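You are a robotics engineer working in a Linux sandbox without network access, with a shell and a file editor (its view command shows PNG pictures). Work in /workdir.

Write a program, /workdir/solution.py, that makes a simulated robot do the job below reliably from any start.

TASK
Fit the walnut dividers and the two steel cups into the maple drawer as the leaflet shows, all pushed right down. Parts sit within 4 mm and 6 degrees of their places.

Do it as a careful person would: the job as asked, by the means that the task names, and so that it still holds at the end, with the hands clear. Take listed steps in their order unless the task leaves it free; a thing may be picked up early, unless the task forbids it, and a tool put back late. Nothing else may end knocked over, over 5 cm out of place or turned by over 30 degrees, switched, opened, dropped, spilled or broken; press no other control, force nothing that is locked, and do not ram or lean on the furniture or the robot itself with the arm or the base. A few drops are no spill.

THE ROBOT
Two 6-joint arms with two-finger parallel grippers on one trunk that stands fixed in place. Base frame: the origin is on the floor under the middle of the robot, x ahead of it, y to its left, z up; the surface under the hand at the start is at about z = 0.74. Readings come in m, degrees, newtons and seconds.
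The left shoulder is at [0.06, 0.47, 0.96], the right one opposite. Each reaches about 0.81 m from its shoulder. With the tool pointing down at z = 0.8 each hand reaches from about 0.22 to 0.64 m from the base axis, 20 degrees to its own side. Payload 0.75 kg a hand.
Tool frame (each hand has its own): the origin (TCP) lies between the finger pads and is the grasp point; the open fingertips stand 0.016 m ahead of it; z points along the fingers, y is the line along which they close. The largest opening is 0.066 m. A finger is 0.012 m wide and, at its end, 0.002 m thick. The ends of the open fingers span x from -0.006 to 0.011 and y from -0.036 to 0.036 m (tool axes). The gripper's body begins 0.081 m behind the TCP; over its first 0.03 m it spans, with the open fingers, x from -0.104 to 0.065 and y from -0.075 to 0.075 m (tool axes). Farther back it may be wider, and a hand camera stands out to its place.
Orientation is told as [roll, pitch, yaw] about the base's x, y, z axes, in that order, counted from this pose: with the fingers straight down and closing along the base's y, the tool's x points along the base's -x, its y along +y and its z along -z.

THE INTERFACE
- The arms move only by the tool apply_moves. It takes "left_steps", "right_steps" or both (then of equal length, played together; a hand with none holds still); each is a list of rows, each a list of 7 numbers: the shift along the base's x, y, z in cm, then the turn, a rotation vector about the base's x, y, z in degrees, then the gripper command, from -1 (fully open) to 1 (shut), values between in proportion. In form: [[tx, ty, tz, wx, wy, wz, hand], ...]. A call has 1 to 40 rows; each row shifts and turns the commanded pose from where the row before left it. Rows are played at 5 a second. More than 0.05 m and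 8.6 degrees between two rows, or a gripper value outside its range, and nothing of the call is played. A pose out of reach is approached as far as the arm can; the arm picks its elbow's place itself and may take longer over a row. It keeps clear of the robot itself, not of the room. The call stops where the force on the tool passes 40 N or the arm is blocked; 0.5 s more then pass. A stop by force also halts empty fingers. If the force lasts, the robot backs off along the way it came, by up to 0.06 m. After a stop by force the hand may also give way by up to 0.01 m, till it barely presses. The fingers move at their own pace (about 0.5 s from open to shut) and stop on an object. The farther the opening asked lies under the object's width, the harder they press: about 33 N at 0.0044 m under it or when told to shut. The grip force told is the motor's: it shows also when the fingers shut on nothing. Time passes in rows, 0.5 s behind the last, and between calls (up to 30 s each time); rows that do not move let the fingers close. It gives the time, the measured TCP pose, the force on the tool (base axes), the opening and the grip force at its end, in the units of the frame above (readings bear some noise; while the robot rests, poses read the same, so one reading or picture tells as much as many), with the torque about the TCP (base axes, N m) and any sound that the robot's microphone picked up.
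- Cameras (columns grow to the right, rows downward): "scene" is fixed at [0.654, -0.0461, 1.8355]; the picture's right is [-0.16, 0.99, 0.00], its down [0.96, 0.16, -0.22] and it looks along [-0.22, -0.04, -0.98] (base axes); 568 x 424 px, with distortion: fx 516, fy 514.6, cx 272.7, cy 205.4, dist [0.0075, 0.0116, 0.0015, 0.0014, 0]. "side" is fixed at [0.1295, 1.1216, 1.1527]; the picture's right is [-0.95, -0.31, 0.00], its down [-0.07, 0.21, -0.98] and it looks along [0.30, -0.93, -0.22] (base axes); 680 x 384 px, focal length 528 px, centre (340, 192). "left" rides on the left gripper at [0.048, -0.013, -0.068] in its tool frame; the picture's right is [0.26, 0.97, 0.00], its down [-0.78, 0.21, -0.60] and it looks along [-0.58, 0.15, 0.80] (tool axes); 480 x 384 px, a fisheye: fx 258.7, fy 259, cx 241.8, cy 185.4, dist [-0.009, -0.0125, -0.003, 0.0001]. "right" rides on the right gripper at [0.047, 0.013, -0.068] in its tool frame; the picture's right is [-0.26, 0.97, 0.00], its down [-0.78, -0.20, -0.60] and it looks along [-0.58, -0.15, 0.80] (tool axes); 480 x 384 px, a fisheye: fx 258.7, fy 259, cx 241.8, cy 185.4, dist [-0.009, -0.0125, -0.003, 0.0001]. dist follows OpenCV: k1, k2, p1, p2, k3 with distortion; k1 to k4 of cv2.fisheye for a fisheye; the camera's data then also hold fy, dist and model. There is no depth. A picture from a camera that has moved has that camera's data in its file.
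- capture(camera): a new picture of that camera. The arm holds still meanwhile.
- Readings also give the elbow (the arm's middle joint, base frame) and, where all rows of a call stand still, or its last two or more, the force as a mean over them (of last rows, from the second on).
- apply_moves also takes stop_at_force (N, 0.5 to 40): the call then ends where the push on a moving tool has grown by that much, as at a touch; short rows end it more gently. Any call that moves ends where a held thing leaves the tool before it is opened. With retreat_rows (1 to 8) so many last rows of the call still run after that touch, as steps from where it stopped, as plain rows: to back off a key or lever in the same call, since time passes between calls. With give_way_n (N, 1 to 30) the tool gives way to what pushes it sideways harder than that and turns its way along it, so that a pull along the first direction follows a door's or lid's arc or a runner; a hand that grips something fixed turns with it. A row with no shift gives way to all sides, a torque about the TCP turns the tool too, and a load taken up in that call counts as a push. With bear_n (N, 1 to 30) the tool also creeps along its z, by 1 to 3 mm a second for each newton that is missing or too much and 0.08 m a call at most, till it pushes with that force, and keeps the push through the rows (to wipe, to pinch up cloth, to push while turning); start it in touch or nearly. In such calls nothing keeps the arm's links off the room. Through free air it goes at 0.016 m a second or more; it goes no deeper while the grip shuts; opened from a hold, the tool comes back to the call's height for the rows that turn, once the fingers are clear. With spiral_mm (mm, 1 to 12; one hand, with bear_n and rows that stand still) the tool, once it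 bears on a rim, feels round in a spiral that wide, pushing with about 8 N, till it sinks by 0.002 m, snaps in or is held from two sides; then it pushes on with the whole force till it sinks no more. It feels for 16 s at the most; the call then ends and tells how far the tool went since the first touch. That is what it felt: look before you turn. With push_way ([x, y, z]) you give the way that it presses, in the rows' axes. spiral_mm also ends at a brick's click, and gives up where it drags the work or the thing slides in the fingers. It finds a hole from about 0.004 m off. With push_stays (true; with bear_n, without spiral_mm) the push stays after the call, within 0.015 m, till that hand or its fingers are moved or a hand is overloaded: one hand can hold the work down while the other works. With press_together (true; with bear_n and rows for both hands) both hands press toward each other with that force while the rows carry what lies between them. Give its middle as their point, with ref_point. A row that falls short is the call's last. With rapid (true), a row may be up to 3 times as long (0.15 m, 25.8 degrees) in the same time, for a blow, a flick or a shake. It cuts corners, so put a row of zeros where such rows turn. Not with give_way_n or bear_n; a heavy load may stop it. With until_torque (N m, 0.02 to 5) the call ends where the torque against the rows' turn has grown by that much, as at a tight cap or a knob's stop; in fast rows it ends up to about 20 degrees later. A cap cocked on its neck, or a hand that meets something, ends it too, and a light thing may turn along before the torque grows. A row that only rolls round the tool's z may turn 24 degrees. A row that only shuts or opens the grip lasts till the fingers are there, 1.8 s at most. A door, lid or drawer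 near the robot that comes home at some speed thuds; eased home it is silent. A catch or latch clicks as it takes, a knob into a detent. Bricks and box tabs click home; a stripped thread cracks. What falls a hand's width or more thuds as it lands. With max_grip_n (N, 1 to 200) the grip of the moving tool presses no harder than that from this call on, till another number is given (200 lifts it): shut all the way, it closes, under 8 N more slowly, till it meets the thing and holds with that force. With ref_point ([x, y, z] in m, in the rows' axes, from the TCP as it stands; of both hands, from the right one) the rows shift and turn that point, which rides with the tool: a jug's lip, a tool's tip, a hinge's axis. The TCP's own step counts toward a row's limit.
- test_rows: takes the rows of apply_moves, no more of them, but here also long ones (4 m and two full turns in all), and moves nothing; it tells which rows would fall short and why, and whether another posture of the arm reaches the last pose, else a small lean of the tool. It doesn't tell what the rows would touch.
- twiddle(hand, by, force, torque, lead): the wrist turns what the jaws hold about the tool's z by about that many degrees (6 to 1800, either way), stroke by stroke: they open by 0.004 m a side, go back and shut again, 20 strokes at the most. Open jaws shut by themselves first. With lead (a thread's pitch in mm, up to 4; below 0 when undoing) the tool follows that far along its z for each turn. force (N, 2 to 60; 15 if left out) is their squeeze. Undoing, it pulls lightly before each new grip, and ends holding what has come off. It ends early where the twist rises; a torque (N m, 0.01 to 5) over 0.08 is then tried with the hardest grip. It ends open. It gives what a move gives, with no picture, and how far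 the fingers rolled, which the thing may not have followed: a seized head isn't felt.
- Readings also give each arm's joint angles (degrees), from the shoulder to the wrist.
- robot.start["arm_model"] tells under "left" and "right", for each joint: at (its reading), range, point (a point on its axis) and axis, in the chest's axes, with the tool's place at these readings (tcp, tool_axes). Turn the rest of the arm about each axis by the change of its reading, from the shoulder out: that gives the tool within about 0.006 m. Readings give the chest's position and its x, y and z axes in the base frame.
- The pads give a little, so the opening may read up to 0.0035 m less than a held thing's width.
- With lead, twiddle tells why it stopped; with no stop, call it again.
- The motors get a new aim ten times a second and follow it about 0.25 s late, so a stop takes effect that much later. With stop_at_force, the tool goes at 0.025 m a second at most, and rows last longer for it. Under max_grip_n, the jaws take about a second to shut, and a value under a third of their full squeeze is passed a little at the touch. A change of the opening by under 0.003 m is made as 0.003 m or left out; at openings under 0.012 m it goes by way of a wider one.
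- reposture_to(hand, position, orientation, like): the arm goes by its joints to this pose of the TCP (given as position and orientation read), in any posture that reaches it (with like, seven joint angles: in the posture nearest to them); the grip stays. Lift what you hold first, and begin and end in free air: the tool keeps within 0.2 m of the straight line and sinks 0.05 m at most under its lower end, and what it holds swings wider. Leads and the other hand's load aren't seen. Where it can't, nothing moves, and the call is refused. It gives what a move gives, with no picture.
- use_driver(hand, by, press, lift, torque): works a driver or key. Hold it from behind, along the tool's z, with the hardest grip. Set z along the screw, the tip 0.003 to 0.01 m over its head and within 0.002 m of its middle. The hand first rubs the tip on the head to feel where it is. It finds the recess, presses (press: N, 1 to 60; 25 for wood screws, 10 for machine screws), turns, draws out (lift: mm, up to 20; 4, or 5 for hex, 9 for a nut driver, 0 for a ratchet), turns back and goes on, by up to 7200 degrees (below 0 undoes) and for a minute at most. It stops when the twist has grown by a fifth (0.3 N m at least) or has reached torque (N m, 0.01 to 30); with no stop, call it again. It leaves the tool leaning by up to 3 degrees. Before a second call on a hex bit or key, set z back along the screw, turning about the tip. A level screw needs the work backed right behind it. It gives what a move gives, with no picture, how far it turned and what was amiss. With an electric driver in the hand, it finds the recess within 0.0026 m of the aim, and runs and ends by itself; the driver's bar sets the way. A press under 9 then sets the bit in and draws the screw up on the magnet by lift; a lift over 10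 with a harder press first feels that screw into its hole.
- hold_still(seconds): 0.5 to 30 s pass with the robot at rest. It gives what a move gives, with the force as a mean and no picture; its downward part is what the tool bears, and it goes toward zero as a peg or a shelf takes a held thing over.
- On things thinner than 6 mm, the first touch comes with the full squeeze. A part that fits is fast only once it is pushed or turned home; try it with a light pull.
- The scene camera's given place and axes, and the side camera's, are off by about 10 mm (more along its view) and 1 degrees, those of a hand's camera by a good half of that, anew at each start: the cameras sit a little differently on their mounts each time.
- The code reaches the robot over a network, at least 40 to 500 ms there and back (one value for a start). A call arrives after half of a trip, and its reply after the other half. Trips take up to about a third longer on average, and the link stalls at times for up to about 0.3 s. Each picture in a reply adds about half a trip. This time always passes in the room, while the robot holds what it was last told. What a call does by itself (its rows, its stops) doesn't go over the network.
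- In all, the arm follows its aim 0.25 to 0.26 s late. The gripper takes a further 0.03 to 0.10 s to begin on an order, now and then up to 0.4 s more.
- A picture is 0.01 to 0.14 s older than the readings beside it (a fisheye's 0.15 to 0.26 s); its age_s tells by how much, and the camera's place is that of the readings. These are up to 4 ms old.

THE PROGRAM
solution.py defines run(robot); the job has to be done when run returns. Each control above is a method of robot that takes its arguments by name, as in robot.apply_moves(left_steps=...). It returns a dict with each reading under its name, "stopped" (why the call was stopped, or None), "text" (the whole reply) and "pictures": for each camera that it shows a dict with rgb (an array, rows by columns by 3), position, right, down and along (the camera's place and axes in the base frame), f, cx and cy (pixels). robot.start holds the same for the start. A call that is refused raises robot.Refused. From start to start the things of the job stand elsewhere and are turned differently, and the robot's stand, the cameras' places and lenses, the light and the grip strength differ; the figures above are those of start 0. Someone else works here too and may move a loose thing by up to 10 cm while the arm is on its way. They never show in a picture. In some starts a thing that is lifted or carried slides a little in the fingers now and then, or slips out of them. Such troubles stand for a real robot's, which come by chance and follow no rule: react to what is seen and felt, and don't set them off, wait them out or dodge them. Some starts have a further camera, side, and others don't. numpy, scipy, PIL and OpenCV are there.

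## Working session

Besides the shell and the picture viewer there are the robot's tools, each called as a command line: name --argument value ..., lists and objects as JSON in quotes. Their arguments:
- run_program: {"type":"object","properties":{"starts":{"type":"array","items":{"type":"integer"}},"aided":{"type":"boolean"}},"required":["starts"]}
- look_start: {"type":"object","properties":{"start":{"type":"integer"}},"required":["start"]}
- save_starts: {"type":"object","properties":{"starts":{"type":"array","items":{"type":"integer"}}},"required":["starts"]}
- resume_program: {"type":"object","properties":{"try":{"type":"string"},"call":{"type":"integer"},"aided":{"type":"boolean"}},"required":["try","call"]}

Start 0 reads:
time: 0.0
left_position: [0.3331, 0.1172, 1.0387]
left_orientation: [0.8, 0.5, -0.2]
left_wrist_force: [-0.6, 0.0, 0.0]
left_moment: [0.03, 0.04, 0.01]
left_finger_gap: 0.0659
left_gripper_force: 0.0
left_joint angles: [52.3, 18.0, 0.0, 69.7, 0.0, 93.2, 52.0]
left_elbow: [0.1511, 0.352, 1.2271]
right_position: [0.309, -0.171, 1.065]
right_orientation: [-0.6, 0.5, 0.2]
right_wrist_force: [0.7, -0.4, 0.8]
right_moment: [-0.03, 0.01, 0.02]
right_finger_gap: 0.0659
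right_gripper_force: 0.0
right_joint angles: [50.2, 6.3, 0.0, 81.1, 0.0, 93.4, 49.9]
right_elbow: [0.1191, -0.399, 1.252]
chest position: [0.0001, -0.0001, 0.9601]
chest axes: [[1.0, 0.0, 0.0], [0.0, 1.0, 0.0], [0.0, 0.0, 1.0]]
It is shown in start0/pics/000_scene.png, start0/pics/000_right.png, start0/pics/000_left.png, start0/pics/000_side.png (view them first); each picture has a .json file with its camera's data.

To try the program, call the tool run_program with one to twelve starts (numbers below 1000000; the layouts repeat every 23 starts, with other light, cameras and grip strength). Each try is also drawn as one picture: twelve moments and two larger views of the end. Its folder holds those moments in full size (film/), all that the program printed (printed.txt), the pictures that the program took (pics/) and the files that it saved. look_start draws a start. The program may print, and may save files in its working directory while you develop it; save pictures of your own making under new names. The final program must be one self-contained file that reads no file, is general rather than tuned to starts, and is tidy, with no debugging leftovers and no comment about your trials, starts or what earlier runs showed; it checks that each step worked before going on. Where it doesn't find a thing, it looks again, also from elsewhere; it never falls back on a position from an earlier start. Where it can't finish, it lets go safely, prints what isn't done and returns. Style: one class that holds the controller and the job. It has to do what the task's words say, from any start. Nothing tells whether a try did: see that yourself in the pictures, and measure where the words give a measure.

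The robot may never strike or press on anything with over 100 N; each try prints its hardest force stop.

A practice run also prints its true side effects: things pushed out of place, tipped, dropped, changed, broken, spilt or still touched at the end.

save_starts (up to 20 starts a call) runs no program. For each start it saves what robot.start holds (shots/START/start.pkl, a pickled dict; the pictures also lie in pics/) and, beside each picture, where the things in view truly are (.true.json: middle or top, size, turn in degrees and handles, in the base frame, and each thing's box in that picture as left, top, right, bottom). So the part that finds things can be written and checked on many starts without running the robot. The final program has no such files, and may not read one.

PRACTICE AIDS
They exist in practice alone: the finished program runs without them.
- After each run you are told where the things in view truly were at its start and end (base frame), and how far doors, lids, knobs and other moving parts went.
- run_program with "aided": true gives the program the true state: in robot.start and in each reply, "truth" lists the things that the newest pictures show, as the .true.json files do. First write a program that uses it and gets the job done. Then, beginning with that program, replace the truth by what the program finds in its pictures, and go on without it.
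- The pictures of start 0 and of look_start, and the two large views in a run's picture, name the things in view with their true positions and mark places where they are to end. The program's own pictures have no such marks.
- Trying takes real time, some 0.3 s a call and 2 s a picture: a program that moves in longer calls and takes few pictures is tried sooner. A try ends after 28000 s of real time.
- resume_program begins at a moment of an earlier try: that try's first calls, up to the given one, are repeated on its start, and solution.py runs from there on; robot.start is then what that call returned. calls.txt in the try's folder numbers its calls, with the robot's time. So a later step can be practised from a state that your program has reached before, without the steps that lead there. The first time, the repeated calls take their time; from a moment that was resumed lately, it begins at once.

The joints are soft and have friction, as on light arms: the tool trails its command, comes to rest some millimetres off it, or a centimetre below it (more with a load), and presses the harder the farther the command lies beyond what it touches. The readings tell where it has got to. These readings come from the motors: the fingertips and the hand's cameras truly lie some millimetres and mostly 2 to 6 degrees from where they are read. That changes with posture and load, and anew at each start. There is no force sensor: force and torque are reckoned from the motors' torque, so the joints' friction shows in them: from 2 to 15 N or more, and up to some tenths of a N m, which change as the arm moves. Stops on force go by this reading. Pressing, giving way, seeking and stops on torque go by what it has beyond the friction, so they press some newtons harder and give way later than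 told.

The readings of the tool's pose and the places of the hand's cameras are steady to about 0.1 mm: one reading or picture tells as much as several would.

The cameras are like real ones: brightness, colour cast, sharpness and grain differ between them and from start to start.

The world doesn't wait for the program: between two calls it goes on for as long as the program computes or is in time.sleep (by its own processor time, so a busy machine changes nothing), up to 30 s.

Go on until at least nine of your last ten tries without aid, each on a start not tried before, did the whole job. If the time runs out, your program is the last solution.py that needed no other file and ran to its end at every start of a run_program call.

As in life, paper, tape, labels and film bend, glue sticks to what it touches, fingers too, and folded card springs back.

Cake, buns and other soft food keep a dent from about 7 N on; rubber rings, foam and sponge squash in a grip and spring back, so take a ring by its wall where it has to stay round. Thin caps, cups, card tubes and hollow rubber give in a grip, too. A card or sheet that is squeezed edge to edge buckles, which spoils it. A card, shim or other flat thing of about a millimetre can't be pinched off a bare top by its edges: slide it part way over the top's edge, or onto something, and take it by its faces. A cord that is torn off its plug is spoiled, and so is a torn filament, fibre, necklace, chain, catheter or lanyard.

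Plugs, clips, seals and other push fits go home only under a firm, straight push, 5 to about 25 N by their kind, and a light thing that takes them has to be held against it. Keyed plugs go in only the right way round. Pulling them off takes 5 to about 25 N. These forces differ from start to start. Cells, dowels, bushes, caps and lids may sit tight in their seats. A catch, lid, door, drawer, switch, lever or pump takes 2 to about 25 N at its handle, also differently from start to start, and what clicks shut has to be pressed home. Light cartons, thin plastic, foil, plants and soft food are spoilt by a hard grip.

```bash
cd /workdir; ls -laR . | head -60; cat start0/pics/*.json; nproc; free -g; python3 -c "import sys, numpy, scipy, cv2; print(sys.version, numpy.__version__, scipy.__version__, cv2.__version__)"
```

```text
.:
total 16
drwxr-xr-x  4 agent agent 4096 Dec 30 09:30 .
drwxr-xr-x 22 root  root  4096 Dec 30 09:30 ..
drwxr-xr-x  2 agent agent 4096 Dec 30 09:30 pics
drwxr-xr-x  3 agent agent 4096 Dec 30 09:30 start0

./pics:
total 8
drwxr-xr-x 2 agent agent 4096 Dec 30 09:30 .
drwxr-xr-x 4 agent agent 4096 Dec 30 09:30 ..

./start0:
total 12
drwxr-xr-x 3 agent agent 4096 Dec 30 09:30 .
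drwxr-xr-x 4 agent agent 4096 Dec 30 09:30 ..
drwxr-xr-x 2 agent agent 4096 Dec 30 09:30 pics

./start0/pics:
total 1320
drwxr-xr-x 2 agent agent   4096 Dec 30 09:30 .
drwxr-xr-x 3 agent agent   4096 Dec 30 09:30 ..
-rw-r--r-- 1 agent agent    274 Jan  1  1970 000_left.json
-rw-r--r-- 1 agent agent 307327 Jan  1  1970 000_left.png
-rw-r--r-- 1 agent agent    276 Jan  1  1970 000_right.json
-rw-r--r-- 1 agent agent 280241 Jan  1  1970 000_right.png
-rw-r--r-- 1 agent agent    275 Jan  1  1970 000_scene.json
-rw-r--r-- 1 agent agent 321333 Jan  1  1970 000_scene.png
-rw-r--r-- 1 agent agent    199 Jan  1  1970 000_side.json
-rw-r--r-- 1 agent agent 408830 Jan  1  1970 000_side.png
{"position": [0.2868, 0.1037, 1.1078], "right": [-0.2521, 0.9676, 0.0151], "down": [0.7816, 0.1943, 0.5928], "along": [0.5707, 0.1612, -0.8052], "f": 258.7, "cx": 241.8, "cy": 185.4, "fy": 259.0, "dist": [-0.009, -0.0125, -0.003, 0.0001], "model": "fisheye", "age_s": 0.197}{"position": [0.2618, -0.1573, 1.1328], "right": [0.2525, 0.9676, -0.0126], "down": [0.7817, -0.1963, 0.592], "along": [0.5703, -0.1593, -0.8058], "f": 258.7, "cx": 241.8, "cy": 185.4, "fy": 259.0, "dist": [-0.009, -0.0125, -0.003, 0.0001], "model": "fisheye", "age_s": 0.174}{"position": [0.654, -0.0461, 1.8355], "right": [-0.1626, 0.9867, 0.0], "down": [0.9629, 0.1586, -0.2184], "along": [-0.2155, -0.0355, -0.9759], "f": 516.0, "cx": 272.7, "cy": 205.4, "fy": 514.6, "dist": [0.0075, 0.0116, 0.0015, 0.0014, 0], "model": "radial", "age_s": 0.087}{"position": [0.1295, 1.1216, 1.1527], "right": [-0.9512, -0.3086, 0.0], "down": [-0.0671, 0.2068, -0.9761], "along": [0.3012, -0.9284, -0.2174], "f": 527.5, "cx": 340.0, "cy": 192.0, "age_s": 0.102}2
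               total        used        free      shared  buff/cache   available
Mem:               3           0           3           0           0           3
Swap:              0           0           0
3.13.15 (main, Aug  5 2026, 12:25:43) [GCC 15.3.0] 2.3.5 1.16.1 4.12.0
```

View /workdir/start0/pics/000_scene.png

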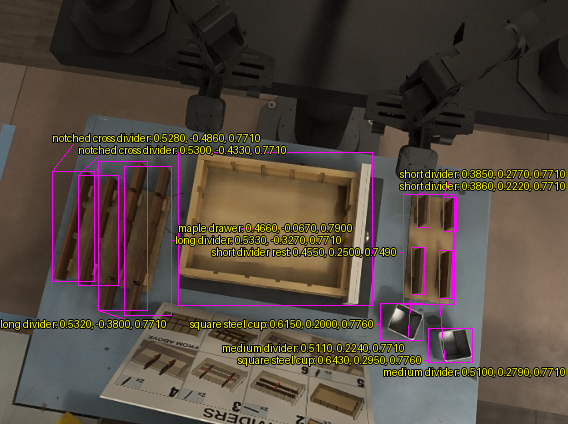

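View /workdir/start0/pics/000_right.png

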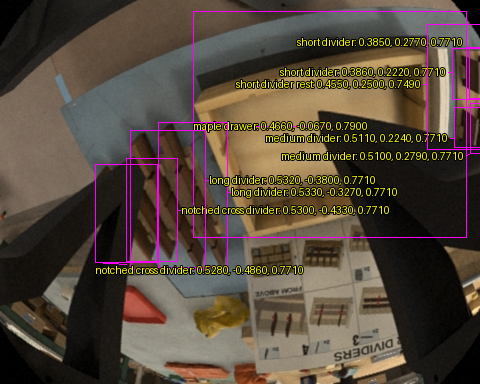

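View /workdir/start0/pics/000_left.png

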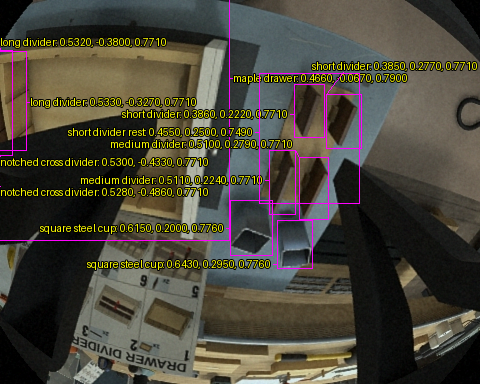

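View /workdir/start0/pics/000_side.png

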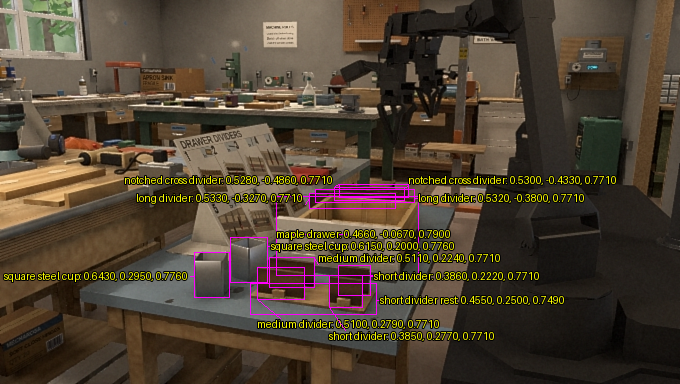

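save_starts --starts '[0,1,2,3,4,5,6,7,8,9,10,11]'

```text
shots/0: start.pkl, pics/000_scene.true.json, pics/000_right.true.json, pics/000_left.true.json, pics/000_side.true.json
shots/1: start.pkl, pics/000_scene.true.json, pics/000_right.true.json, pics/000_left.true.json, pics/000_side.true.json
shots/2: start.pkl, pics/000_scene.true.json, pics/000_right.true.json, pics/000_left.true.json, pics/000_side.true.json
shots/3: start.pkl, pics/000_scene.true.json, pics/000_right.true.json, pics/000_left.true.json, pics/000_side.true.json
shots/4: start.pkl, pics/000_scene.true.json, pics/000_right.true.json, pics/000_left.true.json, pics/000_side.true.json
shots/5: start.pkl, pics/000_scene.true.json, pics/000_right.true.json, pics/000_left.true.json, pics/000_side.true.json
shots/6: start.pkl, pics/000_scene.true.json, pics/000_right.true.json, pics/000_left.true.json, pics/000_side.true.json
shots/7: start.pkl, pics/000_scene.true.json, pics/000_right.true.json, pics/000_left.true.json, pics/000_side.true.json
shots/8: start.pkl, pics/000_scene.true.json, pics/000_right.true.json, pics/000_left.true.json, pics/000_side.true.json
shots/9: start.pkl, pics/000_scene.true.json, pics/000_right.true.json, pics/000_left.true.json, pics/000_side.true.json
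shots/10: start.pkl, pics/000_scene.true.json, pics/000_right.true.json, pics/000_left.true.json, pics/000_side.true.json
shots/11: start.pkl, pics/000_scene.true.json, pics/000_right.true.json, pics/000_left.true.json, pics/000_side.true.json
```

```bash
cd /workdir; ls -R shots/0; cat shots/0/pics/000_scene.true.json; python3 -c "
import pickle
d=pickle.load(open('shots/0/start.pkl','rb'))
for k,v in d.items():
    if k=='pictures':
        for c,p in v.items(): print(c,{a:(b if a!='rgb' else b.shape) for a,b in p.items()})
    else: print(k,repr(v))
"
```

```text
shots/0:
pics
start.pkl

shots/0/pics:
000_left.json
000_left.png
000_left.true.json
000_right.json
000_right.png
000_right.true.json
000_scene.json
000_scene.png
000_scene.true.json
000_side.json
000_side.png
000_side.true.json
{"time_s": 0.0, "things": [{"name": "maple drawer", "centre": [0.466, -0.067, 0.79], "size": [0.364, 0.274, 0.1], "yaw": -89.0, "tilt": 0, "foot_top_z": [0.74, 0.84], "box": [178, 152, 372, 305]}, {"name": "long divider", "centre": [0.533, -0.327, 0.771], "size": [0.308, 0.012, 0.05], "yaw": -2.0, "tilt": 0, "foot_top_z": [0.746, 0.796], "box": [124, 166, 171, 315]}, {"name": "notched cross divider", "centre": [0.53, -0.433, 0.771], "size": [0.228, 0.007, 0.05], "yaw": -2.0, "tilt": 0, "foot_top_z": [0.746, 0.796], "box": [78, 175, 118, 285]}, {"name": "medium divider", "centre": [0.511, 0.224, 0.771], "size": [0.092, 0.007, 0.05], "yaw": 1.0, "tilt": 0, "foot_top_z": [0.746, 0.796], "box": [411, 247, 424, 294]}, {"name": "short divider", "centre": [0.386, 0.222, 0.771], "size": [0.061, 0.007, 0.05], "yaw": 1.0, "tilt": 0, "foot_top_z": [0.746, 0.796], "box": [417, 194, 429, 227]}, {"name": "square steel cup", "centre": [0.615, 0.2, 0.776], "size": [0.054, 0.054, 0.072], "yaw": 164.0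, "tilt": 0, "foot_top_z": [0.74, 0.812], "box": [380, 303, 423, 340]}, {"name": "long divider", "centre": [0.532, -0.38, 0.771], "size": [0.308, 0.012, 0.05], "yaw": -2.0, "tilt": 0, "foot_top_z": [0.746, 0.796], "box": [98, 161, 147, 310]}, {"name": "notched cross divider", "centre": [0.528, -0.486, 0.771], "size": [0.228, 0.007, 0.05], "yaw": -2.0, "tilt": 0, "foot_top_z": [0.746, 0.796], "box": [52, 171, 94, 281]}, {"name": "medium divider", "centre": [0.51, 0.279, 0.771], "size": [0.092, 0.007, 0.05], "yaw": 1.0, "tilt": 0, "foot_top_z": [0.746, 0.796], "box": [439, 250, 452, 298]}, {"name": "short divider", "centre": [0.385, 0.277, 0.771], "size": [0.061, 0.007, 0.05], "yaw": 1.0, "tilt": 0, "foot_top_z": [0.746, 0.796], "box": [443, 197, 456, 231]}, {"name": "square steel cup", "centre": [0.643, 0.295, 0.776], "size": [0.054, 0.054, 0.072], "yaw": -162.0, "tilt": 0, "foot_top_z": [0.74, 0.812], "box": [428, 328, 472, 362]}, {"name": "short divider rest", "centre": [0.455, 0.25, 0.749], "size": [0.091, 0.22, 0.019], "yaw": -89.0, "tilt": 0, "foot_top_z": [0.74, 0.759], "box": [403, 194, 454, 304]}]}stopped None
text 'time: 0.0\nleft_position: [0.3331, 0.1172, 1.0387]\nleft_orientation: [0.8, 0.5, -0.2]\nleft_wrist_force: [-0.6, 0.0, 0.0]\nleft_moment: [0.03, 0.04, 0.01]\nleft_finger_gap: 0.0659\nleft_gripper_force: 0.0\nleft_joint angles: [52.3, 18.0, 0.0, 69.7, 0.0, 93.2, 52.0]\nleft_elbow: [0.1511, 0.352, 1.2271]\nright_position: [0.309, -0.171, 1.065]\nright_orientation: [-0.6, 0.5, 0.2]\nright_wrist_force: [0.7, -0.4, 0.8]\nright_moment: [-0.03, 0.01, 0.02]\nright_finger_gap: 0.0659\nright_gripper_force: 0.0\nright_joint angles: [50.2, 6.3, 0.0, 81.1, 0.0, 93.4, 49.9]\nright_elbow: [0.1191, -0.399, 1.252]\nchest position: [0.0001, -0.0001, 0.9601]\nchest axes: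 [[1.0, 0.0, 0.0], [0.0, 1.0, 0.0], [0.0, 0.0, 1.0]]'
time 0.0
left_position [0.3331, 0.1172, 1.0387]
left_orientation [0.8, 0.5, -0.2]
left_wrist_force [-0.6, 0.0, 0.0]
left_moment [0.03, 0.04, 0.01]
left_finger_gap 0.0659
left_gripper_force 0.0
left_joint angles [52.3, 18.0, 0.0, 69.7, 0.0, 93.2, 52.0]
left_elbow [0.1511, 0.352, 1.2271]
right_position [0.309, -0.171, 1.065]
right_orientation [-0.6, 0.5, 0.2]
right_wrist_force [0.7, -0.4, 0.8]
right_moment [-0.03, 0.01, 0.02]
right_finger_gap 0.0659
right_gripper_force 0.0
right_joint angles [50.2, 6.3, 0.0, 81.1, 0.0, 93.4, 49.9]
right_elbow [0.1191, -0.399, 1.252]
chest position [0.0001, -0.0001, 0.9601]
chest axes [[1.0, 0.0, 0.0], [0.0, 1.0, 0.0], [0.0, 0.0, 1.0]]
scene {'position': array([ 0.654 , -0.0461,  1.8355]), 'right': array([-0.1626,  0.9867,  0.    ]), 'down': array([ 0.9629,  0.1586, -0.2184]), 'along': array([-0.2155, -0.0355, -0.9759]), 'f': 516.0, 'cx': 272.7, 'cy': 205.4, 'fy': 514.6, 'dist': array([0.0075, 0.0116, 0.0015, 0.0014, 0.    ]), 'model': 'radial', 'age_s': 0.087, 'rgb': (424, 568, 3)}
right {'position': array([ 0.2618, -0.1573,  1.1328]), 'right': array([ 0.2525,  0.9676, -0.0126]), 'down': array([ 0.7817, -0.1963,  0.592 ]), 'along': array([ 0.5703, -0.1593, -0.8058]), 'f': 258.7, 'cx': 241.8, 'cy': 185.4, 'fy': 259.0, 'dist': array([-0.009 , -0.0125, -0.003 ,  0.0001]), 'model': 'fisheye', 'age_s': 0.174, 'rgb': (384, 480, 3)}
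left {'position': array([0.2868, 0.1037, 1.1078]), 'right': array([-0.2521,  0.9676,  0.0151]), 'down': array([0.7816, 0.1943, 0.5928]), 'along': array([ 0.5707,  0.1612, -0.8052]), 'f': 258.7, 'cx': 241.8, 'cy': 185.4, 'fy': 259.0, 'dist': array([-0.009 , -0.0125, -0.003 ,  0.0001]), 'model': 'fisheye', 'age_s': 0.197, 'rgb': (384, 480, 3)}
side {'position': array([0.1295, 1.1216, 1.1527]), 'right': array([-0.9512, -0.3086,  0.    ]), 'down': array([-0.0671,  0.2068, -0.9761]), 'along': array([ 0.3012, -0.9284, -0.2174]), 'f': 527.5, 'cx': 340.0, 'cy': 192.0, 'age_s': 0.102, 'rgb': (384, 680, 3)}
arm_model {'left': {'at': [52.27, 18.03, 0.0, 69.75, -0.01, 93.18, 51.99], 'range': [[-175.0, 175.0], [-104.0, 70.0], [0.0, 0.0], [2.0, 178.0], [-175.0, 175.0], [-105.0, 126.0], [-175.0, 175.0]], 'point': [[0.06, 0.47, -0.0481], [0.06, 0.47, 0.0], [0.06, 0.47, 0.0], [0.1515, 0.3518, 0.2668], [0.2738, 0.1937, 0.2746], [0.3349, 0.1147, 0.2784], [0.3339, 0.1161, 0.1737]], 'axis': [[0.0, 0.0, -1.0], [0.7909, 0.6119, 0.0], [0.0, 0.0, 0.0], [0.7909, 0.6119, 0.0], [-0.6115, 0.7903, -0.0387], [0.7909, 0.6119, 0.0002], [0.0101, -0.0134, 0.9999]], 'slides': [False, False, False, False, False, False, False], 'tcp': [0.333, 0.1173, 0.0787], 'tool_axes': [[-0.9999, 0.004, 0.0093], [0.0041, 0.9999, 0.0133], [-0.0093, 0.0134, -0.9999]]}, 'right': {'at': [50.2, 6.34, 0.0, 81.13, 0.04, 93.39, 49.94], 'range': [[-175.0, 175.0], [-104.0, 70.0], [0.0, 0.0], [2.0, 178.0], [-175.0, 175.0], [-105.0, 126.0], [-175.0, 175.0]], 'point': [[0.06, -0.47, -0.048], [0.06, -0.47, 0.0], [0.06, -0.47, 0.0], [0.1191, -0.3991, 0.2916], [0.247, -0.2456, 0.3004], [0.3109, -0.1688, 0.3049], [0.3099, -0.17, 0.2001]], 'axis': [[0.0, 0.0, 1.0], [-0.7682, 0.6402, 0.0], [0.0, 0.0, 0.0], [-0.7682, 0.6402, 0.0], [0.6395, 0.7675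, 0.0443], [-0.7683, 0.6401, 0.0006], [-0.01, -0.011, -0.9999]], 'slides': [False, False, False, False, False, False, False], 'tcp': [0.309, -0.1711, 0.1051], 'tool_axes': [[-1.0, -0.0037, 0.0093], [-0.0038, 0.9999, -0.011], [-0.0092, -0.011, -0.9999]]}}
```

save_starts --starts '[12,13,14,15,16,17,18,19,20,21,22]'

```text
shots/12: start.pkl, pics/000_scene.true.json, pics/000_right.true.json, pics/000_left.true.json, pics/000_side.true.json
shots/13: start.pkl, pics/000_scene.true.json, pics/000_right.true.json, pics/000_left.true.json, pics/000_side.true.json
shots/14: start.pkl, pics/000_scene.true.json, pics/000_right.true.json, pics/000_left.true.json, pics/000_side.true.json
shots/15: start.pkl, pics/000_scene.true.json, pics/000_right.true.json, pics/000_left.true.json, pics/000_side.true.json
shots/16: start.pkl, pics/000_scene.true.json, pics/000_right.true.json, pics/000_left.true.json, pics/000_side.true.json
shots/17: start.pkl, pics/000_scene.true.json, pics/000_right.true.json, pics/000_left.true.json, pics/000_side.true.json
shots/18: start.pkl, pics/000_scene.true.json, pics/000_right.true.json, pics/000_left.true.json, pics/000_side.true.json
shots/19: start.pkl, pics/000_scene.true.json, pics/000_right.true.json, pics/000_left.true.json, pics/000_side.true.json
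shots/20: start.pkl, pics/000_scene.true.json, pics/000_right.true.json, pics/000_left.true.json, pics/000_side.true.json
shots/21: start.pkl, pics/000_scene.true.json, pics/000_right.true.json, pics/000_left.true.json, pics/000_side.true.json
shots/22: start.pkl, pics/000_scene.true.json, pics/000_right.true.json, pics/000_left.true.json, pics/000_side.true.json
```

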